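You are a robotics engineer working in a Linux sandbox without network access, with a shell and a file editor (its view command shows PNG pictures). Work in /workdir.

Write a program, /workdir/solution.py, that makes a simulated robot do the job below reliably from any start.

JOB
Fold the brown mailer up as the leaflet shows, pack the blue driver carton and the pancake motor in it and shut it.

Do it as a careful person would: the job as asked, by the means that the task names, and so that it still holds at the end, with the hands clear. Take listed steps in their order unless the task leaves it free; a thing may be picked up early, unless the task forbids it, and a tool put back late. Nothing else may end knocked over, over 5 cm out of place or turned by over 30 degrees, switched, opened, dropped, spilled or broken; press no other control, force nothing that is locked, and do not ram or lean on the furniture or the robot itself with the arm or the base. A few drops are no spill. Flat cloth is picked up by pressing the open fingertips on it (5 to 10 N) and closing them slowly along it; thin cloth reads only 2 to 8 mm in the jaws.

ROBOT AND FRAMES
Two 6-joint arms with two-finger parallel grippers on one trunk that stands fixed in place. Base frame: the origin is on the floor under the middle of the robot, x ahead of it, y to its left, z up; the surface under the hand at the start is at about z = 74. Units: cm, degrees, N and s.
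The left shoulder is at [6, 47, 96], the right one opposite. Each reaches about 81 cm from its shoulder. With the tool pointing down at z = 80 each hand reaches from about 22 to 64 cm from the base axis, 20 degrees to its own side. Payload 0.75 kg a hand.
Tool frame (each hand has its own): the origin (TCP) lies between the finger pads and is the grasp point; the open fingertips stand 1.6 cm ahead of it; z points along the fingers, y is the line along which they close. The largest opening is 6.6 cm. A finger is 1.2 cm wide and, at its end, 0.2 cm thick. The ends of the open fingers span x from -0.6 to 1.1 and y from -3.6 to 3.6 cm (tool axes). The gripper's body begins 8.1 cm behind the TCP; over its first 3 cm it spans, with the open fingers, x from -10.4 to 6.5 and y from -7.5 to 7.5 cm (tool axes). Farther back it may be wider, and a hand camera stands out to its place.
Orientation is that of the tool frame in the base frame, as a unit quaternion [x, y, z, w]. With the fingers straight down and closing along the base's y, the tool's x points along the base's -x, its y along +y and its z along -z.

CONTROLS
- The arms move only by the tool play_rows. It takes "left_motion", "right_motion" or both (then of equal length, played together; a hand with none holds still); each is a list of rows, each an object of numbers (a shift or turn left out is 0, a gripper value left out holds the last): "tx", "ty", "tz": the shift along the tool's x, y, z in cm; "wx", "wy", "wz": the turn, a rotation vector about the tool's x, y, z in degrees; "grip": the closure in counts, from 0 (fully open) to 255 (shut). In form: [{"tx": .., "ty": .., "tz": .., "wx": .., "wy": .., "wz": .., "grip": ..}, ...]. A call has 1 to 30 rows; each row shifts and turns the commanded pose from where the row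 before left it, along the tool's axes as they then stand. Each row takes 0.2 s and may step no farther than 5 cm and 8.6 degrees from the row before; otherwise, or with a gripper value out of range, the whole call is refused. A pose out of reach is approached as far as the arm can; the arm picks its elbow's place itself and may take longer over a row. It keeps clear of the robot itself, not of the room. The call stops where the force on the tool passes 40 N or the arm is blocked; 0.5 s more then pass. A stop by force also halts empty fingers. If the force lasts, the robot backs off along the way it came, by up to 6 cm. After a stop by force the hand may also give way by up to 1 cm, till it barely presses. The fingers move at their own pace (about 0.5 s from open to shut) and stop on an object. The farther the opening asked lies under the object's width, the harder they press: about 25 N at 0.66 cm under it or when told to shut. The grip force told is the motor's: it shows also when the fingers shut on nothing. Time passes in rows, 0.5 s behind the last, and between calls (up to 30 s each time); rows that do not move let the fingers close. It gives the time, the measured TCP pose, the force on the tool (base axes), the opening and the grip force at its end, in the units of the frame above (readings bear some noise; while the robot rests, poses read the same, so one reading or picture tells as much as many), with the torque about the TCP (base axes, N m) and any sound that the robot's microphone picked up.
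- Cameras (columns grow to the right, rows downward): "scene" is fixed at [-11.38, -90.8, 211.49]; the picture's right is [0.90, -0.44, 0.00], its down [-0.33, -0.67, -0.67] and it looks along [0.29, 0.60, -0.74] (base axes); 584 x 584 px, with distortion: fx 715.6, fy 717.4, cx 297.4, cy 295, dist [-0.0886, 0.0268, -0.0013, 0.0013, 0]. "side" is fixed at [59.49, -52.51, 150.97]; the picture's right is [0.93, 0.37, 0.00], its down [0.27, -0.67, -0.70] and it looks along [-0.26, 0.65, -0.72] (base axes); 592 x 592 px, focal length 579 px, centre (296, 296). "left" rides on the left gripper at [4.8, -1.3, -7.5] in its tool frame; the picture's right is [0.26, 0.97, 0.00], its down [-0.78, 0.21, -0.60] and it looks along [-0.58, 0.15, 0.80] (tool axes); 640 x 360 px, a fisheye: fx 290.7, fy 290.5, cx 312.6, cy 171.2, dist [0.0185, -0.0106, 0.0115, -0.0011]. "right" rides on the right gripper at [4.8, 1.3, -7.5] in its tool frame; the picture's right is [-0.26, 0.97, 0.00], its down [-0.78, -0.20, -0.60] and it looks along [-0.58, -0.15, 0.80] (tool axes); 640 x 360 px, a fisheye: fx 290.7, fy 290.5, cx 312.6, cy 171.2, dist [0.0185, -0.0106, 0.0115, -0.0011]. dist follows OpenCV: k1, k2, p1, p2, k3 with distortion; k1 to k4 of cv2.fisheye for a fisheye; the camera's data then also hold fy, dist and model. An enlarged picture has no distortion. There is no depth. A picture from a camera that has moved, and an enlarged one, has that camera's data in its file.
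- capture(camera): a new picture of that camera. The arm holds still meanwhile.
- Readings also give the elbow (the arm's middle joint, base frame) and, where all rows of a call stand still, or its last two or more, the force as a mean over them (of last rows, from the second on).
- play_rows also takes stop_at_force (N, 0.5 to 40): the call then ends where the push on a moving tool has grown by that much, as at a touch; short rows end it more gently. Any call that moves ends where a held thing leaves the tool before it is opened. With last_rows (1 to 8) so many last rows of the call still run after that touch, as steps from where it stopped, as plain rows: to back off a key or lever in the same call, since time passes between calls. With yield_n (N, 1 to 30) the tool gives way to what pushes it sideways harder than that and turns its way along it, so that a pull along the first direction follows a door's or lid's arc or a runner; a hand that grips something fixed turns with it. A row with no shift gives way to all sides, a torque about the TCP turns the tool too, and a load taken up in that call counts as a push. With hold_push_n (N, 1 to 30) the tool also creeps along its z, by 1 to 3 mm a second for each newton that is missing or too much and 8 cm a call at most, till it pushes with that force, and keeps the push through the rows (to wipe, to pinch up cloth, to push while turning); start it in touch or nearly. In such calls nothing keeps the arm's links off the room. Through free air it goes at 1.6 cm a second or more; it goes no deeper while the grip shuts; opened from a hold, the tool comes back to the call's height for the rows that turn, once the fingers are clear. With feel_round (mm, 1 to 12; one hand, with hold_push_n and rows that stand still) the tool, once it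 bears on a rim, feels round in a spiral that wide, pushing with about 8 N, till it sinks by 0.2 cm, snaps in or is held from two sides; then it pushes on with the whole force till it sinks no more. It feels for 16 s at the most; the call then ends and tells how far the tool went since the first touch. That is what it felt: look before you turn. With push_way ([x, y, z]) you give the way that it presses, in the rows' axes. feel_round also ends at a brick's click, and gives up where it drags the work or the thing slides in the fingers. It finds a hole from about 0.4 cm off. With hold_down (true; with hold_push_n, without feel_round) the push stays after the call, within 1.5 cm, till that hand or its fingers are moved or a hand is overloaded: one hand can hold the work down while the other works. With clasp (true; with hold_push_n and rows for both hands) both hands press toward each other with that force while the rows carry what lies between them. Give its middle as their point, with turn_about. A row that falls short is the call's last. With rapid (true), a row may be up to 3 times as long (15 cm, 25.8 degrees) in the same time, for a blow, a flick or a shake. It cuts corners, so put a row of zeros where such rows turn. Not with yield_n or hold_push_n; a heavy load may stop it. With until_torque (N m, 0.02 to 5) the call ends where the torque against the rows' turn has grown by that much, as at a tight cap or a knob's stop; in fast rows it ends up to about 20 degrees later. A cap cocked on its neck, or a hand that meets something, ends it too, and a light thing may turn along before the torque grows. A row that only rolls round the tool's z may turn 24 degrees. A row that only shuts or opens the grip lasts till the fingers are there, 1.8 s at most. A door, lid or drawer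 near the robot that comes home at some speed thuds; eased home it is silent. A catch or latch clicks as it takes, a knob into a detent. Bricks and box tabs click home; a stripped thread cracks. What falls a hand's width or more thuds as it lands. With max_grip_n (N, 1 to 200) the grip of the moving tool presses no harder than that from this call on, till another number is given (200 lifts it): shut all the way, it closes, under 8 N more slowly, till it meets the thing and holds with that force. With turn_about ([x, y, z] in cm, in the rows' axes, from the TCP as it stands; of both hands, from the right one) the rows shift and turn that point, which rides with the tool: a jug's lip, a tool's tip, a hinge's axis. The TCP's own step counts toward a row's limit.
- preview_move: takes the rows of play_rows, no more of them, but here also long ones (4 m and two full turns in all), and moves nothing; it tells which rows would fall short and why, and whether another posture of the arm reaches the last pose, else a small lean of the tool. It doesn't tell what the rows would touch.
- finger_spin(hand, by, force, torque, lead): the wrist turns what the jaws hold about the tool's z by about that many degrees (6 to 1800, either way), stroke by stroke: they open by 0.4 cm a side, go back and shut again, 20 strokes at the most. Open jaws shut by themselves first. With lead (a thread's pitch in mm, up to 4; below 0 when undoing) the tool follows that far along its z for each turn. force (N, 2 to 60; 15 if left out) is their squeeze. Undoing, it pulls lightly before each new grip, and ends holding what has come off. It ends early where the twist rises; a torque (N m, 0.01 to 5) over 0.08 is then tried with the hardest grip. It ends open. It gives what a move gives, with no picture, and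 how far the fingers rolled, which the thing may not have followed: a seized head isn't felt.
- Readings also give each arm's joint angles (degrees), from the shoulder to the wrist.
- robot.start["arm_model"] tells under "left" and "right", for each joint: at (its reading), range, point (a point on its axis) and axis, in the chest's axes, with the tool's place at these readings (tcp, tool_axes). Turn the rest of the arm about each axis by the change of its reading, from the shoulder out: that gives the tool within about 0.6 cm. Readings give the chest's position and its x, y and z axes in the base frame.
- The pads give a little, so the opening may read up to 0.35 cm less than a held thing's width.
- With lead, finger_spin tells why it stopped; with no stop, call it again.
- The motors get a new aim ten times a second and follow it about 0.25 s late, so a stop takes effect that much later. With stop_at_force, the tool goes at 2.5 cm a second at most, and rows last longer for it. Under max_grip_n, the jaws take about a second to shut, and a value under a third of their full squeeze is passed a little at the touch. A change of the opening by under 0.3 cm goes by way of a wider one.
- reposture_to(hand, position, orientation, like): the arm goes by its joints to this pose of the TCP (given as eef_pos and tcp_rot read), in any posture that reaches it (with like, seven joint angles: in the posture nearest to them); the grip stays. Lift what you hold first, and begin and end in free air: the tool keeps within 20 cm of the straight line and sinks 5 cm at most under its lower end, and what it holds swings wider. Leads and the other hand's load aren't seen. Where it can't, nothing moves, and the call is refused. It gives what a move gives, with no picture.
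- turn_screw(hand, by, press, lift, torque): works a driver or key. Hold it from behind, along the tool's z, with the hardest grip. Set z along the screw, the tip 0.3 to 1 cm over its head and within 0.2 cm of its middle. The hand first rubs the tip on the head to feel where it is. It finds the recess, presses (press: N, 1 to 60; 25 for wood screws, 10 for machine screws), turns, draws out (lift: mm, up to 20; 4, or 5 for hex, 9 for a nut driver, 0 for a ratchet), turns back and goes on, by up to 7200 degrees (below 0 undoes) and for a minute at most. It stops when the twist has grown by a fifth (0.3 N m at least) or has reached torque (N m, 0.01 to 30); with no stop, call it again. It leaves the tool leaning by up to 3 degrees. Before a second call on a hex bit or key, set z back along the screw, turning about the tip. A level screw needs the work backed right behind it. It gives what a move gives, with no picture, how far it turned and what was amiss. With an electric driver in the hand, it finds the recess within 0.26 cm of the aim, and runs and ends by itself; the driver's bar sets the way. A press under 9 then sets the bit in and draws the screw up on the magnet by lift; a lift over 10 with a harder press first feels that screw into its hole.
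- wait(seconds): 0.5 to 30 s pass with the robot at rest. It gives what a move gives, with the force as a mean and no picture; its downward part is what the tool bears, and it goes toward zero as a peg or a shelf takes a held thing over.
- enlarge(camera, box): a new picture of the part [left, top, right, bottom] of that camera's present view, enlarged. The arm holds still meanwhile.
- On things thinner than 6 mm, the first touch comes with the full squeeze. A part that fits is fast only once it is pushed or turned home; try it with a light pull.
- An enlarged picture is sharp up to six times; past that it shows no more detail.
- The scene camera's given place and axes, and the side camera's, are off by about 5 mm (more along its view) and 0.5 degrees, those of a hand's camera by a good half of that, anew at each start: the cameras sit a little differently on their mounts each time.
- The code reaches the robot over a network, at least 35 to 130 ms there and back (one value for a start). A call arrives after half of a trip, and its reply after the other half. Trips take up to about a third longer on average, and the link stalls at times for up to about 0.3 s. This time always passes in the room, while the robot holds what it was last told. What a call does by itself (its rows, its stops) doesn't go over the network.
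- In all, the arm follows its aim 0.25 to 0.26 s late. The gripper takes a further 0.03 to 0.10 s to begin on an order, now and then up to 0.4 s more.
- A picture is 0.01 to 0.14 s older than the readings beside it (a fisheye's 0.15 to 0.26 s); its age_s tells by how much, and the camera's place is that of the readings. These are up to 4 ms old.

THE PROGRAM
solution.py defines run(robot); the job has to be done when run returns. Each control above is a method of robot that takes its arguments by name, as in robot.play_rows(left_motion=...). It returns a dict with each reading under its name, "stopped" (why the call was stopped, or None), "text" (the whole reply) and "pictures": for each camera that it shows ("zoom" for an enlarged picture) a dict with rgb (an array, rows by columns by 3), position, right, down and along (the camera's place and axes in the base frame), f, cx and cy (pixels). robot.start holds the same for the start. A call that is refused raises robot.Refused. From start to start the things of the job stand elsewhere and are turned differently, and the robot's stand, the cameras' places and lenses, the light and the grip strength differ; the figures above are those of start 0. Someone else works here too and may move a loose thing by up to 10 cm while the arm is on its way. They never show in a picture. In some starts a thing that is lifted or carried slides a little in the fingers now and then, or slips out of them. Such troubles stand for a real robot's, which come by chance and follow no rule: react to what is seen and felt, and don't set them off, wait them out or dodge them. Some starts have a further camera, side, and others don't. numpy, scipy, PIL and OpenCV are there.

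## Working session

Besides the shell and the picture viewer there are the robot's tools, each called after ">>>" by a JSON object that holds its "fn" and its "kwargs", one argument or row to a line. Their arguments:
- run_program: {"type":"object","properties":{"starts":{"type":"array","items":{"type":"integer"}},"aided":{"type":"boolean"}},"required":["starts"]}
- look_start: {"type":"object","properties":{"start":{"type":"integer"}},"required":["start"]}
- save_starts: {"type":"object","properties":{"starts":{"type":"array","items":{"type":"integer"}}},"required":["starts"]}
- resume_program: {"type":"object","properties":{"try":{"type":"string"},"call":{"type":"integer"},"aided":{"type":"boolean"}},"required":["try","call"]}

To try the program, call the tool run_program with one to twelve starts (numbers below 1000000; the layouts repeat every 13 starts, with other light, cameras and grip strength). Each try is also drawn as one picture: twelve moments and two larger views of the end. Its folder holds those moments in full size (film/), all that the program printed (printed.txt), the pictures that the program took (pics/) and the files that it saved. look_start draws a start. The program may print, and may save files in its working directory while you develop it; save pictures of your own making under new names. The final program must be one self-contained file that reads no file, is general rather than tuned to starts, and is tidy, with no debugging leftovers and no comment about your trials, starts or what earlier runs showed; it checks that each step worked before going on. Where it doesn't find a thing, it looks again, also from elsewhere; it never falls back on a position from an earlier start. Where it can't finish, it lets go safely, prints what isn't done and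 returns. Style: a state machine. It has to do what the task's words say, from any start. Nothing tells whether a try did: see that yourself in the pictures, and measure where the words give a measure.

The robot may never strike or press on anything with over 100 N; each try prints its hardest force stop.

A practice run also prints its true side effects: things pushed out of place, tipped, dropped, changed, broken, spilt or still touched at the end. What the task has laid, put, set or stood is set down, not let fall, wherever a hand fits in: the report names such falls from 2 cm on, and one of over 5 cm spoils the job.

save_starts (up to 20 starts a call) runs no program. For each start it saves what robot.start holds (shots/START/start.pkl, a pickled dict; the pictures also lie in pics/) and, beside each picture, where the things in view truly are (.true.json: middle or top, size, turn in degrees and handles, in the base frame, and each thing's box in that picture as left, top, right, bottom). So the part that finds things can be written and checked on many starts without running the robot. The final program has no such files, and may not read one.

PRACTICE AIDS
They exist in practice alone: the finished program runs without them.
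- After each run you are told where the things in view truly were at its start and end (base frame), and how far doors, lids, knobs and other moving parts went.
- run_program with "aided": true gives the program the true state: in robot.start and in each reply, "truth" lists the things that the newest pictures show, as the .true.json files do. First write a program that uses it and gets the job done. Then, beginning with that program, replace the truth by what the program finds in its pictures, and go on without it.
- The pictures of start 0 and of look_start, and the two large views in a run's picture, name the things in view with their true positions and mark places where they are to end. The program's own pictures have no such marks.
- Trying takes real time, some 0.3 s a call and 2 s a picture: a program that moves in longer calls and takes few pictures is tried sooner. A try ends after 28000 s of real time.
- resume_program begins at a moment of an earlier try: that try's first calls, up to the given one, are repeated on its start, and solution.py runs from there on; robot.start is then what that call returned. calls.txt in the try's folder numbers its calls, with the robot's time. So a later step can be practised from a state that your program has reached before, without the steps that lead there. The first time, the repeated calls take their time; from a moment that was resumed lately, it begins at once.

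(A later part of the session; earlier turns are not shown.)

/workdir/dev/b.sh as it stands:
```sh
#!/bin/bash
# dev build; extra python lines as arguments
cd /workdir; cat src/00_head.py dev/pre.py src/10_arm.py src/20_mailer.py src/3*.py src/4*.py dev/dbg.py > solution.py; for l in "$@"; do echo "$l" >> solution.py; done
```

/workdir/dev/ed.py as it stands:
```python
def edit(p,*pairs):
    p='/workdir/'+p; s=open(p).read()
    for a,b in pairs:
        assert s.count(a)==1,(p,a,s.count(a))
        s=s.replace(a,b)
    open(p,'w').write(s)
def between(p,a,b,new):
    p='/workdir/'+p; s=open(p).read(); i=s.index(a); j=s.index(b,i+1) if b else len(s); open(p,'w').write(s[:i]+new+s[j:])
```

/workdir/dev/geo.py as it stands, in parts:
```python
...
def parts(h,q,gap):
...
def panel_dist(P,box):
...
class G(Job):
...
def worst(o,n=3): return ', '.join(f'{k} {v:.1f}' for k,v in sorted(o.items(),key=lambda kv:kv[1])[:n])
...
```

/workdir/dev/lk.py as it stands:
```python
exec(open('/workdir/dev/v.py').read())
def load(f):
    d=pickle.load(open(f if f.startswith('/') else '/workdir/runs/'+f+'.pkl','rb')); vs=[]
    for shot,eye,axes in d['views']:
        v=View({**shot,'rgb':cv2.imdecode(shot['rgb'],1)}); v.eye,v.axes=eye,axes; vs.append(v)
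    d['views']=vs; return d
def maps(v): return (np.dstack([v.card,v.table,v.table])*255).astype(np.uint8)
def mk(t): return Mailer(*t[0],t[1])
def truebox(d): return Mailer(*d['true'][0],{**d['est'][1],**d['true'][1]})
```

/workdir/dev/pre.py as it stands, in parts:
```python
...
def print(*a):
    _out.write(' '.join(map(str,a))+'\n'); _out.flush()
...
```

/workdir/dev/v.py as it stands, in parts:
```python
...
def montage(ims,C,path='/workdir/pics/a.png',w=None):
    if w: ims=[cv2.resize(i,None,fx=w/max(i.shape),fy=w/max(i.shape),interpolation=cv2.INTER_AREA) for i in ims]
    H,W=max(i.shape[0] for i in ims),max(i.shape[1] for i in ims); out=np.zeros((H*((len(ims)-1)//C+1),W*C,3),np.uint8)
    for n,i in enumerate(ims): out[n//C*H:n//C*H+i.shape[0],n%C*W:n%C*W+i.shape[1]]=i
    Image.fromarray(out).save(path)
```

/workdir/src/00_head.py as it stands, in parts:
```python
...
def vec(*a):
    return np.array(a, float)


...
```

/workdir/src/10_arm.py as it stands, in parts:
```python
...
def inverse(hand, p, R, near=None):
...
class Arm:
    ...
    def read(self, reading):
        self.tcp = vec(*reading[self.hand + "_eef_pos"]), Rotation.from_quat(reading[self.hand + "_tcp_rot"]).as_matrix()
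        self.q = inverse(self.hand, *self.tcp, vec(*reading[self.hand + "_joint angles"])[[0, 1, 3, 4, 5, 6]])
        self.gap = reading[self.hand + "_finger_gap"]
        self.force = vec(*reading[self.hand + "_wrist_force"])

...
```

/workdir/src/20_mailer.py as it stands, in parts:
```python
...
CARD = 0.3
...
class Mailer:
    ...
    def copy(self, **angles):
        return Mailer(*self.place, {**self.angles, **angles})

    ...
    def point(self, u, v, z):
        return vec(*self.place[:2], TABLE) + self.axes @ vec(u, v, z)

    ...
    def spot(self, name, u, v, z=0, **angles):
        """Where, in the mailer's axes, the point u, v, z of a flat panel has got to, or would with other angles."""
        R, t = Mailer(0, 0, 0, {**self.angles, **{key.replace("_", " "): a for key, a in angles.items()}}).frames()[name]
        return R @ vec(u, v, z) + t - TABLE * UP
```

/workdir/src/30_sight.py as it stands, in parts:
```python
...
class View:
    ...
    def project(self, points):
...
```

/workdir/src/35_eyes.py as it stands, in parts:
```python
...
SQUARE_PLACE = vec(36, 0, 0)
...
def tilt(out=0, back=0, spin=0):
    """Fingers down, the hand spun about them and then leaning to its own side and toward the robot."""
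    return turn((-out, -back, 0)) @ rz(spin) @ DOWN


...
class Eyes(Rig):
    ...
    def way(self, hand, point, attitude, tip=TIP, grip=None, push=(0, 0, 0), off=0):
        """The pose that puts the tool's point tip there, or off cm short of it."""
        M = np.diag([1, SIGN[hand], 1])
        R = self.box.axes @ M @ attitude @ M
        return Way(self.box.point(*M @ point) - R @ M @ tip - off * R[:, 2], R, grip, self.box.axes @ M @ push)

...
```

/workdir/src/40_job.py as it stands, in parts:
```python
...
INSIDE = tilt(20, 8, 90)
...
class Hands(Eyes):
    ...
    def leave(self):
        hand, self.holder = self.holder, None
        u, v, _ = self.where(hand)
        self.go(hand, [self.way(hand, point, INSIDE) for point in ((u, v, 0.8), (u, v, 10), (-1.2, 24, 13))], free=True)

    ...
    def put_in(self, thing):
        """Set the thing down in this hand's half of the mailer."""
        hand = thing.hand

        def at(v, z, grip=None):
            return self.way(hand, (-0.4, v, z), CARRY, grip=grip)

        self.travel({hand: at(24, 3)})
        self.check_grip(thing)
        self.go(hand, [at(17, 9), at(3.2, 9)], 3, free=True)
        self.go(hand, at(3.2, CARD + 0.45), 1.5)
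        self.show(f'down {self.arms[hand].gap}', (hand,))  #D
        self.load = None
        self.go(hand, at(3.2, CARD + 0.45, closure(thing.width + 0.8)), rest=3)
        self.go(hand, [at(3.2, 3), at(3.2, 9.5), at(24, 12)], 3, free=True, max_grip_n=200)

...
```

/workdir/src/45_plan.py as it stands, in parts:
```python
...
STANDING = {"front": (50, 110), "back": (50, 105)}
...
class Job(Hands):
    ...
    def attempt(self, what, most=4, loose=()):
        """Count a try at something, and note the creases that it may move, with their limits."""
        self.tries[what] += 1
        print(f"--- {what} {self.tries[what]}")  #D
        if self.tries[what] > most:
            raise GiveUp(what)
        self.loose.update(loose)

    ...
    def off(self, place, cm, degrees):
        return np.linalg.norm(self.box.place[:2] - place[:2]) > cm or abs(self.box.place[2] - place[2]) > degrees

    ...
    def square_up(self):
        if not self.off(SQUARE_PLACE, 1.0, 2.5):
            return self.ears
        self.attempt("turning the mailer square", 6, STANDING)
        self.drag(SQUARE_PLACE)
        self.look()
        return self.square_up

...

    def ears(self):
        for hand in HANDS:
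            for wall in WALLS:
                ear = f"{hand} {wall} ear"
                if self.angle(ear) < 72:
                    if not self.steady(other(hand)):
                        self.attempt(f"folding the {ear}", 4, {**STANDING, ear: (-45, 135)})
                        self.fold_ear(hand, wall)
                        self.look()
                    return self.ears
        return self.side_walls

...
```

View /workdir/pics/a.png

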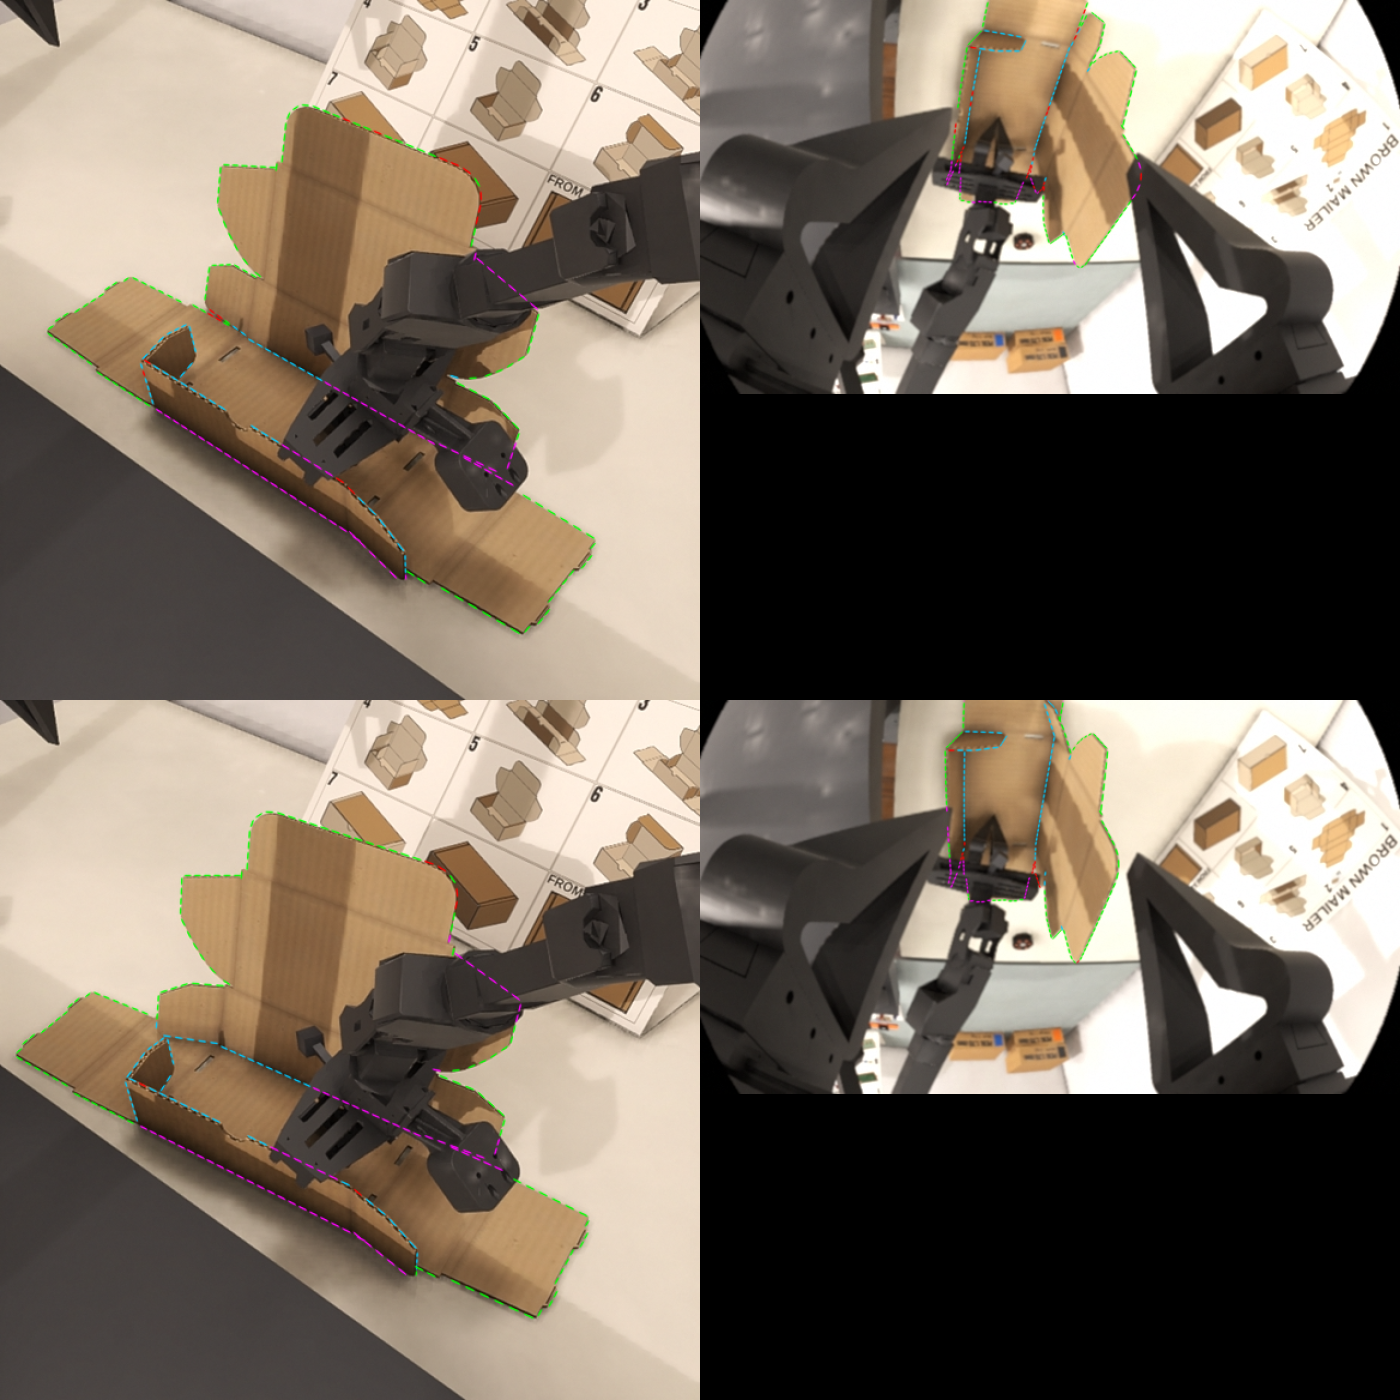

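```bash
cd /workdir && cat > /tmp/t3.py <<'EOF'
exec(open('/workdir/dev/geo.py').read())
g=G(vec(36,.6,1.3),front=74,back=83,lid=5,left_front_ear=86,left_back_ear=-8)
ear='left back ear'
hold=g.way('right',(-1.2,3.3,.3),INSIDE); HO=np.vstack(list(parts('right',inverse('right',hold.p,hold.R),0).values()))
def sweep(att,r=9.6,vv=13.8):
  for a in (-8,0,15,30,45,60,75,90,110,130,152):
    b=g.box.copy(**{ear:a}); point=b.spot(ear,r,vv,-CARD)+(vec(2.2,0,0) if a<0 else 0)
    w=g.way('left',point,att(a)); q=inverse('left',w.p,w.R); P=parts('left',q,0)
    o={}
    for n,X in P.items():
        if n=='tips': continue
        for pn,d in panel_dist(X,b).items():
            if pn!=ear or n!='fingers': o[n+'-'+pn]=d
        o[n+'-table']=X[:,2].min()-74
    o['hands']=cKDTree(HO).query(np.vstack(list(P.values())))[0].min()
    print(a,point.round(1),q.round(),worst(o,4))
sweep(lambda a:tilt(63,np.interp(a,(0,150),(-5,15)),-72))
print()
sweep(lambda a:tilt(63,np.interp(a,(0,60,150),(-5,8,15)),-72))
print()
sweep(lambda a:tilt(63,np.interp(a,(0,60,150),(-5,8,15)),np.interp(a,(0,60),(-72,-80))))
EOF
python3 /tmp/t3.py
```

```text
-8 [ 9.4 13.7  3.7] [  18.   46.  100.   86.   60. -119.] eye-table 2.8, eye-left inner 3.3, fingers-table 3.4, rail-table 3.7
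0 [ 6.6 13.8  3.8] [  20.   43.  107.   89.   59. -123.] eye-left inner 2.8, eye-table 2.8, fingers-table 3.5, fingers-left wing 3.8
15 [ 5.5 13.7  3.9] [  21.   41.  111.   93.   58. -128.] eye-left inner 2.8, eye-table 2.9, fingers-table 3.7, fingers-left inner 3.7
30 [ 4.5 13.4  4.1] [  22.   40.  114.   98.   56. -132.] eye-left inner 2.7, eye-table 3.0, fingers-left inner 3.6, fingers-table 3.8
45 [ 3.5 12.7  4.2] [  24.   39.  117.  102.   55. -136.] eye-left inner 2.8, eye-table 3.0, fingers-left inner 3.7, fingers-left wing 3.7
60 [ 2.8 11.9  4.3] [  26.   38.  119.  107.   54. -140.] eye-left inner 2.8, eye-table 3.1, fingers-left wing 3.3, fingers-left inner 3.8
75 [ 2.3 10.9  4.3] [  29.   37.  120.  112.   53. -143.] eye-left inner 2.8, fingers-left wing 2.9, eye-table 3.1, d405-left wing 3.3
90 [2.1 9.8 4.3] [  31.   37.  121.  117.   51. -146.] fingers-left wing 2.5, d405-left wing 2.6, eye-left inner 2.7, eye-table 3.0
110 [2.2 8.3 4.3] [  34.   38.  120.  122.   50. -150.] d405-left wing 2.1, fingers-left wing 2.1, fingers-left front ear 2.3, eye-left inner 2.6
130 [2.9 6.9 4.2] [  36.   39.  118.  127.   48. -153.] fingers-left front ear 1.5, rail-left wing 1.6, fingers-left wing 1.7, d405-left wing 1.8
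152 [4.1 5.8 4.1] [  37.   40.  115.  130.   47. -155.] rail-left wing 0.5, fingers-left wing 0.8, d405-left wing 1.1, fingers-lid 1.2

-8 [ 9.4 13.7  3.7] [  18.   46.  100.   86.   60. -119.] eye-table 2.8, eye-left inner 3.3, fingers-table 3.4, rail-table 3.7
0 [ 6.6 13.8  3.8] [  20.   43.  107.   89.   59. -123.] eye-left inner 2.8, eye-table 2.8, fingers-table 3.5, fingers-left wing 3.8
15 [ 5.5 13.7  3.9] [  21.   41.  112.   95.   57. -130.] eye-left inner 2.7, eye-table 2.9, fingers-left inner 3.7, fingers-table 3.7
30 [ 4.5 13.4  4.1] [  23.   39.  116.  101.   55. -136.] eye-left inner 2.7, eye-table 2.9, fingers-left inner 3.6, fingers-table 3.9
45 [ 3.5 12.7  4.2] [  25.   38.  120.  108.   54. -142.] eye-left inner 2.6, eye-table 2.9, fingers-left inner 3.8, fingers-left wing 3.8
60 [ 2.8 11.9  4.3] [  28.   37.  122.  115.   53. -148.] eye-left inner 2.6, eye-table 2.9, fingers-left wing 3.4, fingers-left inner 3.9
75 [ 2.3 10.9  4.3] [  30.   37.  123.  119.   52. -150.] eye-left inner 2.6, eye-table 2.9, fingers-left wing 3.1, d405-left wing 3.7
90 [2.1 9.8 4.3] [  32.   37.  122.  122.   51. -152.] eye-left inner 2.6, fingers-left wing 2.8, eye-table 2.9, d405-left wing 3.2
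110 [2.2 8.3 4.3] [  34.   38.  121.  126.   50. -154.] fingers-left front ear 2.1, fingers-left wing 2.4, eye-left inner 2.5, d405-left wing 2.5
130 [2.9 6.9 4.2] [  36.   39.  119.  128.   49. -155.] fingers-left front ear 1.4, rail-left wing 1.6, fingers-left wing 1.9, d405-left wing 2.0
152 [4.1 5.8 4.1] [  37.   40.  115.  130.   47. -155.] rail-left wing 0.5, fingers-left wing 0.8, d405-left wing 1.1, fingers-lid 1.2

-8 [ 9.4 13.7  3.7] [  18.   46.  100.   86.   60. -119.] eye-table 2.8, eye-left inner 3.3, fingers-table 3.4, rail-table 3.7
0 [ 6.6 13.8  3.8] [  20.   43.  107.   89.   59. -123.] eye-left inner 2.8, eye-table 2.8, fingers-table 3.5, fingers-left wing 3.8
15 [ 5.5 13.7  3.9] [  21.   41.  112.   95.   57. -132.] eye-left inner 2.7, eye-table 2.8, fingers-table 3.7, fingers-left inner 3.8
30 [ 4.5 13.4  4.1] [  23.   39.  116.  101.   55. -140.] eye-left inner 2.6, eye-table 2.8, fingers-left inner 3.7, fingers-table 4.0
45 [ 3.5 12.7  4.2] [  25.   38.  120.  108.   54. -148.] eye-left inner 2.5, eye-table 2.8, fingers-left wing 3.6, fingers-left inner 3.9
60 [ 2.8 11.9  4.3] [  28.   37.  122.  115.   53. -156.] eye-left inner 2.4, eye-table 2.7, fingers-left wing 3.3, fingers-left inner 4.1
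75 [ 2.3 10.9  4.3] [  30.   37.  123.  119.   52. -158.] eye-left inner 2.5, eye-table 2.8, fingers-left wing 3.1, d405-left wing 4.2
90 [2.1 9.8 4.3] [  32.   37.  122.  122.   51. -160.] eye-left inner 2.5, eye-table 2.8, fingers-left wing 2.9, fingers-left front ear 3.4
110 [2.2 8.3 4.3] [  34.   38.  121.  126.   50. -162.] fingers-left front ear 2.1, rail-left wing 2.2, eye-left inner 2.4, eye-table 2.7
130 [2.9 6.9 4.2] [  36.   39.  119.  129.   49. -163.] rail-left wing 1.0, fingers-left front ear 1.7, eye-left inner 2.2, eye-left top 2.2
152 [4.1 5.8 4.1] [  37.   40.  116.  130.   47. -163.] rail-left wing 0.0, fingers-left wing 1.2, fingers-lid 1.4, fingers-back 1.4
```

```bash
cd /workdir && for d in runs/093_* runs/098_*; do echo -n "$(basename $d) "; grep -A3 'rolling the' $d/out.txt | grep '\] up\|\] rolled' | sed -E 's/.*\] (up|rolled) \[([^]]*)\].*/\1 \2/' | awk '{ if ($1=="up") {x=$2;y=$3;a=$4} else printf("(%.1f %.1f %.1f) ", $2-x,$3-y,$4-a) }'; echo; done; grep -h '\] rolled' runs/098*/out.txt | cut -c1-140
```

```text
093_start1 
093_start11 
093_start3 (-0.1 -0.3 0.0) 
093_start4 (-0.1 0.1 1.0) 
093_start8 (-0.2 -0.2 1.0) (-0.5 0.2 -1.0) 
093_start9 (0.0 -0.1 0.0) (-0.3 0.1 0.0) 
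098_start0 (-0.2 -0.2 1.0) (-0.2 0.0 -1.0) 
098_start1 (-0.1 -0.2 0.0) (-0.3 0.3 -2.0) 
098_start10 (-0.2 0.2 0.0) 
098_start11 (-0.1 -0.1 0.0) (-0.2 0.1 0.0) 
098_start12 (-0.1 -0.2 2.0) (-1.2 1.2 -13.0) (-0.8 0.3 -6.0) 
098_start2 (-0.1 0.0 0.0) 
098_start5 (-0.2 0.1 0.0) 
098_start6 (-0.3 -0.1 1.0) (-0.4 0.3 -2.0) 
098_start7 (0.0 -0.3 0.0) 
098_start9 (-0.2 -0.3 1.0) (-0.2 0.3 -1.0) 
[240 610s] rolled [36.1   0.42  1.98] t0  | l e=[ 0.08 -0.18  0.13] F=[-3 12 20] | r e=[-0.03 -0.29 -0.56] F=[ 0 -6  0]
[275 723s] rolled [36.21  0.92 -0.02] t0  | l e=[-0.    0.21 -0.41] F=[2 4 0] | r e=[0.11 0.08 0.09] F=[ -3 -12  17]
[264 646s] rolled [36.2   0.15  0.79] t0  | l e=[ 0.21 -0.15  0.15] F=[-3 10 19] | r e=[-0.1  -0.27 -0.51] F=[ 0 -5  2]
[299 756s] rolled [36.09  0.85 -1.21] t0  | l e=[-0.14  0.25 -0.54] F=[-2  6  3] | r e=[0.11 0.22 0.17] F=[ -3 -10  17]
[254 624s] rolled [36.42  0.51  1.39] t0  | l e=[ 0.15 -0.02  0.06] F=[-3 11 18] | r e=[-0.11 -0.15 -0.53] F=[ 0 -6  3]
[289 737s] rolled [36.33  0.82  0.39] t0  | l e=[-0.14  0.27 -0.59] F=[-2  6  1] | r e=[0.07 0.13 0.11] F=[ -3 -11  17]
[268 657s] rolled [36.05  0.72  1.74] t0  | l e=[ 0.4  -0.05  0.29] F=[-2 12 22] | r e=[-0.15 -0.31 -0.53] F=[ 0 -5  1]
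[323 826s] rolled [36.05  0.82  0.74] t0  | l e=[ 0.03  0.23 -0.45] F=[0 7 5] | r e=[0.26 0.01 0.06] F=[ -5 -14  20]
[251 641s] rolled [35.2   0.45 11.32] t0  | l e=[ 0.2  -0.11  0.17] F=[-6 17 23] | r e=[-0.09 -0.23 -0.56] F=[ 0 -7  0]
[314 846s] rolled [33.88  3.55 -9.68] t0  | l e=[ 0.95  1.31 -0.71] F=[ 2 11  3] | r e=[ 0.42 -0.02  0.92] F=[ -4 -17  28]
[344 942s] rolled [ 33.98   2.35 -15.68] t0  | l e=[-0.02  0.3  -0.69] F=[-2  7  1] | r e=[-0.13  0.34 -0.  ] F=[ -4 -12  17]
[263 658s] rolled [36.03  0.37  1.65] t0  | l e=[ 0.21 -0.12  0.07] F=[-3 12 21] | r e=[-0.19 -0.32 -0.5 ] F=[-1 -7  2]
[254 625s] rolled [36.55  0.57  2.51] t0  | l e=[0.55 0.18 0.13] F=[-6 17 22] | r e=[-0.15 -0.09 -0.48] F=[ 0 -4  2]
[289 736s] rolled [36.65  0.47  0.51] t0  | l e=[ 0.03  0.19 -0.55] F=[0 4 1] | r e=[0.21 0.01 0.11] F=[ -2 -11  20]
[343 808s] rolled [36.49  0.12  2.48] t0  | l e=[ 0.14 -0.04  0.13] F=[-5 11 16] | r e=[-0.08 -0.29 -0.55] F=[ 0 -5  2]
[398 972s] rolled [36.28  0.52  0.48] t0  | l e=[-0.09  0.36 -0.55] F=[0 5 1] | r e=[0.04 0.12 0.02] F=[ -3 -13  17]
[232 588s] rolled [36.2   0.33  1.43] t0  | l e=[ 0.26 -0.16  0.16] F=[-2 10 19] | r e=[-0.23 -0.24 -0.56] F=[ 0 -6  1]
[269 704s] rolled [36.29  0.73 -1.57] t0  | l e=[-0.05  0.19 -0.5 ] F=[-3  7  1] | r e=[0.15 0.17 0.14] F=[-1 -7 18]
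[318 778s] rolled [36.4  -0.03  1.95] t0  | l e=[-0.01 -0.13  0.21] F=[-1  8 16] | r e=[-0.1  -0.38 -0.56] F=[ 2 -6  0]
[353 889s] rolled [36.3   0.37  0.95] t0  | l e=[-0.09  0.23 -0.54] F=[-2  7  5] | r e=[0.05 0.05 0.03] F=[-1 -7 17]
```

```bash
cd /workdir && cat > /tmp/t2.py <<'EOF'
exec(open('/workdir/dev/lk.py').read())
ims=[]
for f in ('098_start12/look23','098_start12/look24','098_start12/look26'):
    d=load(f); print(f,d['what'],d['est'][0],{k:round(v) for k,v in d['est'][1].items() if abs(v)>1},{k:round(v) for k,v in d['true'][1].items() if abs(v)>1})
    v=d['views'][0]; b=mk(d['est']); c=v.project(b.point(0,9,4)).astype(int); h=int(v.shot['rgb'].shape[0]*.22)
    ims.append(cv2.resize(v.shot['rgb'][max(0,c[1]-h):c[1]+h,max(0,c[0]-h):c[0]+h],(500,500),interpolation=cv2.INTER_CUBIC))
montage(ims,3)
EOF
python3 /tmp/t2.py; sed -n '291,300p' runs/098_start12/calls.txt
```

```text
098_start12/look23 creasing the left flap [35.35  0.31 10.47] {'front': 85, 'back': 85, 'lid': 5, 'left front ear': 86, 'left back ear': 86, 'left outer': 3, 'left inner': 20, 'left wing': 1, 'right front ear': 90, 'right back ear': 90, 'right outer': 91, 'right top': 99, 'right inner': 86} {'right inner': 87, 'right front ear': 90, 'right outer': 90, 'front': 86, 'right top': 93, 'right back ear': 90, 'back': 86, 'lid': 5, 'left front ear': 86, 'right wing': 1, 'left back ear': 86, 'left outer': 5}
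098_start12/look24 getting over mishaps [34.98  2.21  3.27] {'front': 85, 'back': 85, 'lid': 4, 'left front ear': 86, 'left back ear': 87, 'left outer': 50, 'left top': 55, 'left inner': 36, 'right front ear': 90, 'right back ear': 90, 'right outer': 89, 'right top': 99, 'right inner': 86, 'right wing': 1} {'right wing': 1, 'left inner': 37, 'lid': 4, 'left top': 54, 'right top': 92, 'left front ear': 87, 'left outer': 51, 'right front ear': 90, 'right outer': 90, 'right inner': 87}
098_start12/look26 rolling the left wall [ 34.6    1.81 -10.43] {'front': 86, 'back': 85, 'lid': 3, 'left front ear': 87, 'left back ear': 88, 'left outer': 65, 'left top': 3, 'left inner': 88, 'right front ear': 90, 'right back ear': 90, 'right outer': 89, 'right top': 99, 'right inner': 86, 'right wing': 2} {'right wing': 1, 'left inner': 43, 'right top': 92, 'lid': 2, 'left top': 54, 'left front ear': 87, 'right outer': 90, 'right front ear': 90, 'right inner': 87, 'right back ear': 90}
291 762.7 s play_rows
292 765.2 s play_rows
293 771.0 s play_rows
294 774.3 s play_rows
295 780.8 s play_rows
296 782.1 s play_rows
297 787.5 s play_rows
298 794.5 s play_rows
299 794.5 s enlarge
300 794.7 s capture
```

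View /workdir/pics/a.png

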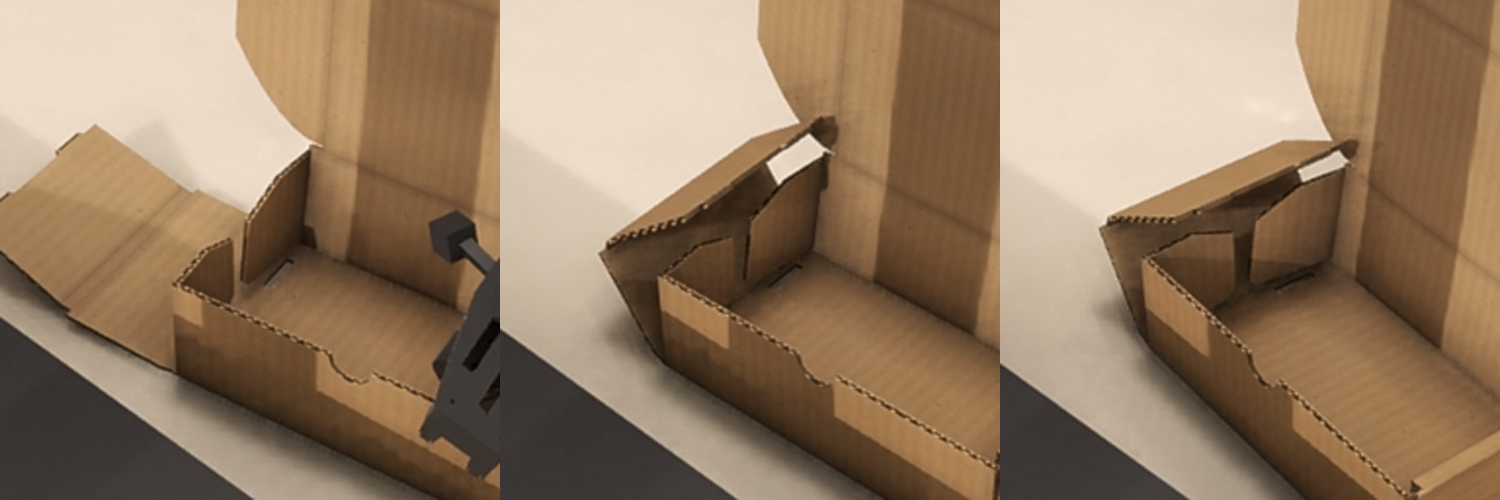

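```bash
cd /workdir && sed -i 's/self.travel({hand: at(24, 3)})/self.travel({hand: at(27, 3)})/' src/40_job.py && for u in 0.6 0 -0.6; do sed -i -E "s/return self.way\(hand, \([-0-9.]+, v, z\), tilt\(out, 6\)/return self.way(hand, ($u, v, z), tilt(out, 6)/" src/40_job.py; dev/b.sh; echo u=$u; FROM=ears P=36,0,0 UNTIL='creasing the left' python3 dev/mock.py | grep 'roll_side' | cut -c1-220 | sed -E 's/\[[^]]*\]//g'; done
```

```text
u=0.6
58 side_walls:1636/roll_side:1251  r rail-table 0.9
59 side_walls:1636/roll_side:1252  r rail-table 1.0
60 side_walls:1636/roll_side:1256  l rail-lid 0.4; l rail-tuck 0.4
61 side_walls:1636/roll_side:1257   l rail-lid 0.4; l rail-tuck 0.5; hands 0.4; l rail-front 0.6
62 side_walls:1636/roll_side:1261   l rail-front 0.1; l rail-lid 0.7; hands 0.5
63 side_walls:1636/roll_side:1263  hands 1.0
64 roll_side:1264/seat_side:1274  hands 0.9
65 roll_side:1264/seat_side:1275  hands 0.8
66 roll_side:1264/seat_side:1279   l rail-front 0.1; hands 0.7; l rail-lid 0.7
67 roll_side:1264/seat_side:1280  hands 0.7
68 roll_side:1264/seat_side:1279   l rail-front 0.4; l rail-lid 0.7; hands 0.7
69 roll_side:1264/seat_side:1280  hands 0.7
70 roll_side:1264/seat_side:1282  hands 0.7
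71 side_walls:1636/roll_side:1265  l rail-front 0.2; l rail-lid 0.4; l d405-left front ear 0.5; l rail-tuck 0.5
u=0
58 side_walls:1636/roll_side:1251  r rail-table 0.9
59 side_walls:1636/roll_side:1252  r rail-table 1.0
60 side_walls:1636/roll_side:1256  l rail-lid 0.4; l rail-tuck 0.4
61 side_walls:1636/roll_side:1257   l rail-lid 0.4; l rail-tuck 0.5; hands 0.4; l rail-front 0.6
62 side_walls:1636/roll_side:1261   l rail-front 0.1; l rail-lid 0.7; hands 0.5
63 side_walls:1636/roll_side:1263  hands 1.1
64 roll_side:1264/seat_side:1274  hands 0.9
65 roll_side:1264/seat_side:1275  hands 0.9
66 roll_side:1264/seat_side:1279   l rail-front 0.1; hands 0.7; l rail-lid 0.7
67 roll_side:1264/seat_side:1280  hands 0.7
68 roll_side:1264/seat_side:1279   l rail-front 0.4; l rail-lid 0.7; hands 0.7
69 roll_side:1264/seat_side:1280  hands 0.7
70 roll_side:1264/seat_side:1282  hands 0.8
71 side_walls:1636/roll_side:1265  l rail-front 0.2; l rail-lid 0.4; l d405-left front ear 0.5; l rail-tuck 0.5
u=-0.6
58 side_walls:1636/roll_side:1251  r rail-table 0.9
59 side_walls:1636/roll_side:1252  r rail-table 1.0
60 side_walls:1636/roll_side:1256  l rail-lid 0.4; l rail-tuck 0.4
61 side_walls:1636/roll_side:1257   l rail-lid 0.4; l rail-tuck 0.5; hands 0.4; l rail-front 0.6
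62 side_walls:1636/roll_side:1261   l rail-front 0.1; l rail-lid 0.7; hands 0.4
63 side_walls:1636/roll_side:1263  hands 1.1
64 roll_side:1264/seat_side:1274  hands 0.8
65 roll_side:1264/seat_side:1275  hands 0.8
66 roll_side:1264/seat_side:1279   l rail-front 0.1; hands 0.6; l rail-lid 0.7
67 roll_side:1264/seat_side:1280  hands 0.6
68 roll_side:1264/seat_side:1279   l rail-front 0.4; l rail-lid 0.7; hands 0.6
69 roll_side:1264/seat_side:1280  hands 0.6
70 roll_side:1264/seat_side:1282  hands 0.7
71 side_walls:1636/roll_side:1265  l rail-front 0.2; l rail-lid 0.4; l d405-left front ear 0.5; l rail-tuck 0.5
```

```bash
cd /workdir && cat > /tmp/e3.py <<'EOF'
exec(open('dev/ed.py').read())
edit('src/45_plan.py',
('''    def ears(self):
''','''    def ears(self):
        if self.off(SQUARE_PLACE, 2.5, 5):
            return self.square_up
'''),
('''        self.attempt("turning the mailer square", 6, STANDING)
''','''        self.attempt("turning the mailer square", 8, STANDING)
        if self.holder:
            self.leave()
'''))
EOF
python3 /tmp/e3.py; grep -n "lift(\[\"right\"\], 6)" src/40_job.py; dev/b.sh PEEK=False; python3 dev/mock.py | tail -3
```

```text
229:        self.lift(["right"], 6)
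[282 908s] lid | l e=[-0.  0. -0.] F=[0 0 0] | r e=[-0. -0. -0.] F=[0 0 0]
DONE 913.0000000000001 121 
time 913 calls 284
```

>>> {"fn": "run_program", "kwargs": {
  "starts": [13,14,15,16,17,18,19,20,21,22,23,25],
  "aided": true
}}

```text
start 13: the program ran to its end; ended at 1091 s after 409 calls; force stops 0; side effects: none; picture: runs/099_start13/film.png
truly, at the start (base frame, cm): brown mailer middle [34.3, 14.3, 74.1], turned -93.0 degrees; blue driver carton middle [31.2, 41.9, 74.9], turned -10.0 degrees; brown mailer inside top [34.7, 14.3, 74.3], turned -93.0 degrees; pancake motor middle [42.0, -20.8, 74.9], turned -80.0 degrees; brown mailer right inner wall middle [33.1, -5.6, 74.1], turned to 0.0 degrees (shut 90.0, open 0.0); brown mailer right wall top middle [33.3, -2.2, 74.1], turned to 0.0 degrees (shut 90.0, open 0.0); brown mailer right outer wall middle [33.5, 1.3, 74.1], turned to -0.0 degrees (shut 90.0, open 0.0); brown mailer right back ear middle [42.4, 1.6, 74.1], turned to 0.0 degrees (shut 90.0, open 0.0); brown mailer right front ear middle [24.6, 2.7, 74.1], turned to -0.0 degrees (shut 90.0, open 0.0); brown mailer right lid wing middle [51.6, 2.2, 74.1], turned to 0.0 degrees (shut 90.0, open 0.0); brown mailer left inner wall middle [35.5, 34.2, 74.1], turned to 0.0 degrees (shut 90.0, open 0.0); brown mailer back wall middle [43.3, 13.7, 74.1], turned to -0.0 degrees (shut 90.0, open 0.0); brown mailer left wall top middle [35.3, 30.7, 74.1], turned to 0.0 degrees (shut 90.0, open 0.0); brown mailer front wall middle [25.3, 14.8, 74.1], turned to 0.0 degrees (shut 90.0, open 0.0); brown mailer left outer wall middle [35.1, 27.3, 74.1], turned to -0.0 degrees (shut 90.0, open 0.0); brown mailer left back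 ear middle [43.9, 25.8, 74.1], turned to 0.0 degrees (shut 90.0, open 0.0)
truly, at the end (base frame, cm): brown mailer middle [32.5, 2.9, 74.1], turned -92.0 degrees; blue driver carton middle [32.2, 6.3, 75.2], turned 177.0 degrees; brown mailer inside top [32.9, 2.9, 74.3], turned -92.0 degrees; pancake motor middle [31.9, -0.4, 75.2], turned 98.0 degrees; brown mailer left wall top middle [32.8, 12.5, 80.4], turned to 92.7 degrees (shut 90.0, open 0.0); brown mailer right wall top middle [32.1, -6.6, 80.4], turned to 92.3 degrees (shut 90.0, open 0.0); brown mailer left front ear middle [29.3, 12.6, 77.3], turned to 89.5 degrees (shut 90.0, open 0.0); brown mailer left lid wing middle [32.8, 11.5, 77.9], turned to 94.2 degrees (shut 90.0, open 0.0); brown mailer right front ear middle [28.6, -6.4, 77.3], turned to 89.5 degrees (shut 90.0, open 0.0); brown mailer left outer wall middle [32.8, 12.8, 77.3], turned to 89.6 degrees (shut 90.0, open 0.0); brown mailer left inner wall middle [32.8, 12.1, 77.3], turned to 86.7 degrees (shut 90.0, open 0.0); brown mailer right lid wing middle [32.2, -5.6, 77.9], turned to 92.9 degrees (shut 90.0, open 0.0); brown mailer right outer wall middle [32.1, -6.9, 77.3], turned to 89.6 degrees (shut 90.0, open 0.0); brown mailer right inner wall middle [32.1, -6.2, 77.3], turned to 87.0 degrees (shut 90.0, open 0.0); brown mailer left back ear middle [36.0, 12.3, 77.1], turned to 89.5 degrees (shut 90.0, open 0.0); brown mailer lid middle [32.5, 2.9, 80.2], turned to 91.3 degrees (shut 90.0, open 0.0)
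truly, parts that move: brown mailer right inner wall turns from 90 (shut) to 0 (open) degrees: 0 at the start, 0 to 126.6 on the way, 87 at the end; brown mailer right wall top turns from 90 (shut) to 0 (open) degrees: 0 at the start, -0.2 to 94.5 on the way, 92.3 at the end; brown mailer right outer wall turns from 90 (shut) to 0 (open) degrees: -0 at the start, -0.1 to 90.5 on the way, 89.6 at the end; brown mailer right back ear turns from 90 (shut) to 0 (open) degrees: 0 at the start, -21.6 to 152.9 on the way, 89.5 at the end; brown mailer right front ear turns from 90 (shut) to 0 (open) degrees: -0 at the start, -32.9 to 153.5 on the way, 89.5 at the end; brown mailer right lid wing turns from 90 (shut) to 0 (open) degrees: 0 at the start, 0 to 158.4 on the way, 92.9 at the end; brown mailer left inner wall turns from 90 (shut) to 0 (open) degrees: 0 at the start, 0 to 126 on the way, 86.7 at the end; brown mailer back wall turns from 90 (shut) to 0 (open) degrees: -0 at the start, -0 to 145.7 on the way, 91 at the end

start 14: the program ran to its end; ended at 1115 s after 434 calls; force stops 0; side effects: none; picture: runs/099_start14/film.png
truly, at the start (base frame, cm): brown mailer middle [33.3, 13.9, 74.1], turned -71.0 degrees; blue driver carton middle [40.8, 40.0, 74.9], turned -6.0 degrees; brown mailer inside top [33.7, 14.1, 74.3], turned -71.0 degrees; pancake motor middle [26.4, -22.8, 74.9], turned -96.0 degrees; brown mailer right inner wall middle [39.8, -4.9, 74.1], turned to 0.0 degrees (shut 90.0, open 0.0); brown mailer right wall top middle [38.6, -1.7, 74.1], turned to 0.0 degrees (shut 90.0, open 0.0); brown mailer right outer wall middle [37.5, 1.6, 74.1], turned to -0.0 degrees (shut 90.0, open 0.0); brown mailer right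 front ear middle [28.8, -0.4, 74.1], turned to -0.0 degrees (shut 90.0, open 0.0); brown mailer right back ear middle [45.7, 5.4, 74.1], turned to 0.0 degrees (shut 90.0, open 0.0); brown mailer left inner wall middle [26.8, 32.8, 74.1], turned to 0.0 degrees (shut 90.0, open 0.0); brown mailer left wall top middle [27.9, 29.5, 74.1], turned to 0.0 degrees (shut 90.0, open 0.0); brown mailer front wall middle [24.7, 11.0, 74.1], turned to 0.0 degrees (shut 90.0, open 0.0); brown mailer left back ear middle [37.8, 28.3, 74.1], turned to 0.0 degrees (shut 90.0, open 0.0); brown mailer left outer wall middle [29.0, 26.2, 74.1], turned to -0.0 degrees (shut 90.0, open 0.0); brown mailer left lid wing middle [46.7, 30.2, 74.1], turned to 0.0 degrees (shut 90.0, open 0.0); brown mailer back wall middle [41.9, 16.9, 74.1], turned to -0.0 degrees (shut 90.0, open 0.0)
truly, at the end (base frame, cm): brown mailer middle [33.1, 2.4, 74.1], turned -93.0 degrees; blue driver carton middle [32.5, 5.9, 75.2], turned 176.0 degrees; brown mailer inside top [33.5, 2.4, 74.3], turned -93.0 degrees; pancake motor middle [32.7, -0.9, 75.2], turned 80.0 degrees; brown mailer left wall top middle [33.6, 11.9, 80.4], turned to 93.0 degrees (shut 90.0, open 0.0); brown mailer right wall top middle [32.6, -7.1, 80.4], turned to 91.6 degrees (shut 90.0, open 0.0); brown mailer left front ear middle [30.1, 12.1, 77.3], turned to 89.5 degrees (shut 90.0, open 0.0); brown mailer right front ear middle [29.1, -6.9, 77.3], turned to 89.5 degrees (shut 90.0, open 0.0); brown mailer left lid wing middle [33.6, 11.0, 77.9], turned to 93.6 degrees (shut 90.0, open 0.0); brown mailer right lid wing middle [32.7, -6.1, 77.9], turned to 94.2 degrees (shut 90.0, open 0.0); brown mailer left outer wall middle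 [33.6, 12.3, 77.3], turned to 89.6 degrees (shut 90.0, open 0.0); brown mailer right outer wall middle [32.5, -7.4, 77.3], turned to 89.6 degrees (shut 90.0, open 0.0); brown mailer left inner wall middle [33.5, 11.6, 77.3], turned to 86.4 degrees (shut 90.0, open 0.0); brown mailer right inner wall middle [32.6, -6.7, 77.3], turned to 87.7 degrees (shut 90.0, open 0.0); brown mailer lid middle [33.1, 2.4, 80.2], turned to 91.2 degrees (shut 90.0, open 0.0); brown mailer left back ear middle [36.8, 11.8, 77.1], turned to 89.5 degrees (shut 90.0, open 0.0)
truly, parts that move: brown mailer right inner wall turns from 90 (shut) to 0 (open) degrees: 0 at the start, -0.1 to 124.7 on the way, 87.7 at the end; brown mailer right wall top turns from 90 (shut) to 0 (open) degrees: 0 at the start, -0.2 to 94.1 on the way, 91.6 at the end; brown mailer right outer wall turns from 90 (shut) to 0 (open) degrees: -0 at the start, -0.1 to 90.4 on the way, 89.6 at the end; brown mailer right front ear turns from 90 (shut) to 0 (open) degrees: -0 at the start, -36.8 to 156.2 on the way, 89.5 at the end; brown mailer right back ear turns from 90 (shut) to 0 (open) degrees: 0 at the start, -17.6 to 152.7 on the way, 89.5 at the end; brown mailer left inner wall turns from 90 (shut) to 0 (open) degrees: 0 at the start, -0.3 to 125.7 on the way, 86.4 at the end; brown mailer left wall top turns from 90 (shut) to 0 (open) degrees: 0 at the start, -0.3 to 94.9 on the way, 93 at the end; brown mailer front wall turns from 90 (shut) to 0 (open) degrees: 0 at the start, 0 to 149.2 on the way, 86.7 at the end

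start 15: the program ran to its end; ended at 1112 s after 415 calls; force stops 0; side effects: none; picture: runs/099_start15/film.png
truly, at the start (base frame, cm): brown mailer middle [33.1, 12.7, 74.1], turned -79.0 degrees; blue driver carton middle [41.2, 46.3, 74.9], turned -14.0 degrees; brown mailer inside top [33.5, 12.8, 74.3], turned -79.0 degrees; pancake motor middle [32.3, -24.1, 74.9], turned -79.0 degrees; brown mailer right front ear middle [26.6, -0.9, 74.1], turned to -0.0 degrees (shut 90.0, open 0.0); brown mailer right outer wall middle [35.5, -0.1, 74.1], turned to -0.0 degrees (shut 90.0, open 0.0); brown mailer right wall top middle [36.1, -3.5, 74.1], turned to 0.0 degrees (shut 90.0, open 0.0); brown mailer right inner wall middle [36.8, -6.9, 74.1], turned to 0.0 degrees (shut 90.0, open 0.0); brown mailer front wall middle [24.2, 11.0, 74.1], turned to 0.0 degrees (shut 90.0, open 0.0); brown mailer left inner wall middle [29.3, 32.3, 74.1], turned to 0.0 degrees (shut 90.0, open 0.0); brown mailer left wall top middle [30.0, 28.9, 74.1], turned to 0.0 degrees (shut 90.0, open 0.0); brown mailer left back ear middle [39.6, 26.3, 74.1], turned to 0.0 degrees (shut 90.0, open 0.0); brown mailer left outer wall middle [30.6, 25.5, 74.1], turned to -0.0 degrees (shut 90.0, open 0.0); brown mailer right back ear middle [44.1, 2.5, 74.1], turned to 0.0 degrees (shut 90.0, open 0.0); brown mailer left lid wing middle [48.7, 26.9, 74.1], turned to 0.0 degrees (shut 90.0, open 0.0); brown mailer back wall middle [42.0, 14.4, 74.1], turned to -0.0 degrees (shut 90.0, open 0.0)
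truly, at the end (base frame, cm): brown mailer middle [32.7, 2.4, 74.1], turned -91.0 degrees; blue driver carton middle [32.4, 5.7, 75.2], turned 179.0 degrees; pancake motor middle [32.3, -0.8, 75.2], turned 100.0 degrees; brown mailer left wall top middle [32.7, 11.9, 80.4], turned to 93.0 degrees (shut 90.0, open 0.0); brown mailer right wall top middle [32.6, -7.1, 80.4], turned to 92.3 degrees (shut 90.0, open 0.0); brown mailer left front ear middle [29.2, 12.0, 77.4], turned to 89.5 degrees (shut 90.0, open 0.0); brown mailer left lid wing middle [32.8, 10.9, 77.9], turned to 94.4 degrees (shut 90.0, open 0.0); brown mailer right front ear middle [29.0, -7.1, 77.4], turned to 89.5 degrees (shut 90.0, open 0.0); brown mailer left outer wall middle [32.7, 12.3, 77.3], turned to 89.6 degrees (shut 90.0, open 0.0); brown mailer right lid wing middle [32.6, -6.2, 77.9], turned to 93.0 degrees (shut 90.0, open 0.0); brown mailer left inner wall middle [32.7, 11.5, 77.3], turned to 86.3 degrees (shut 90.0, open 0.0); brown mailer right outer wall middle [32.6, -7.4, 77.3], turned to 89.6 degrees (shut 90.0, open 0.0); brown mailer right inner wall middle [32.6, -6.7, 77.3], turned to 87.1 degrees (shut 90.0, open 0.0); brown mailer left back ear middle [36.0, 11.9, 77.1], turned to 89.5 degrees (shut 90.0, open 0.0); brown mailer lid middle [32.7, 2.4, 80.2], turned to 91.3 degrees (shut 90.0, open 0.0); brown mailer right back ear middle [35.8, -7.1, 77.1], turned to 89.5 degrees (shut 90.0, open 0.0)
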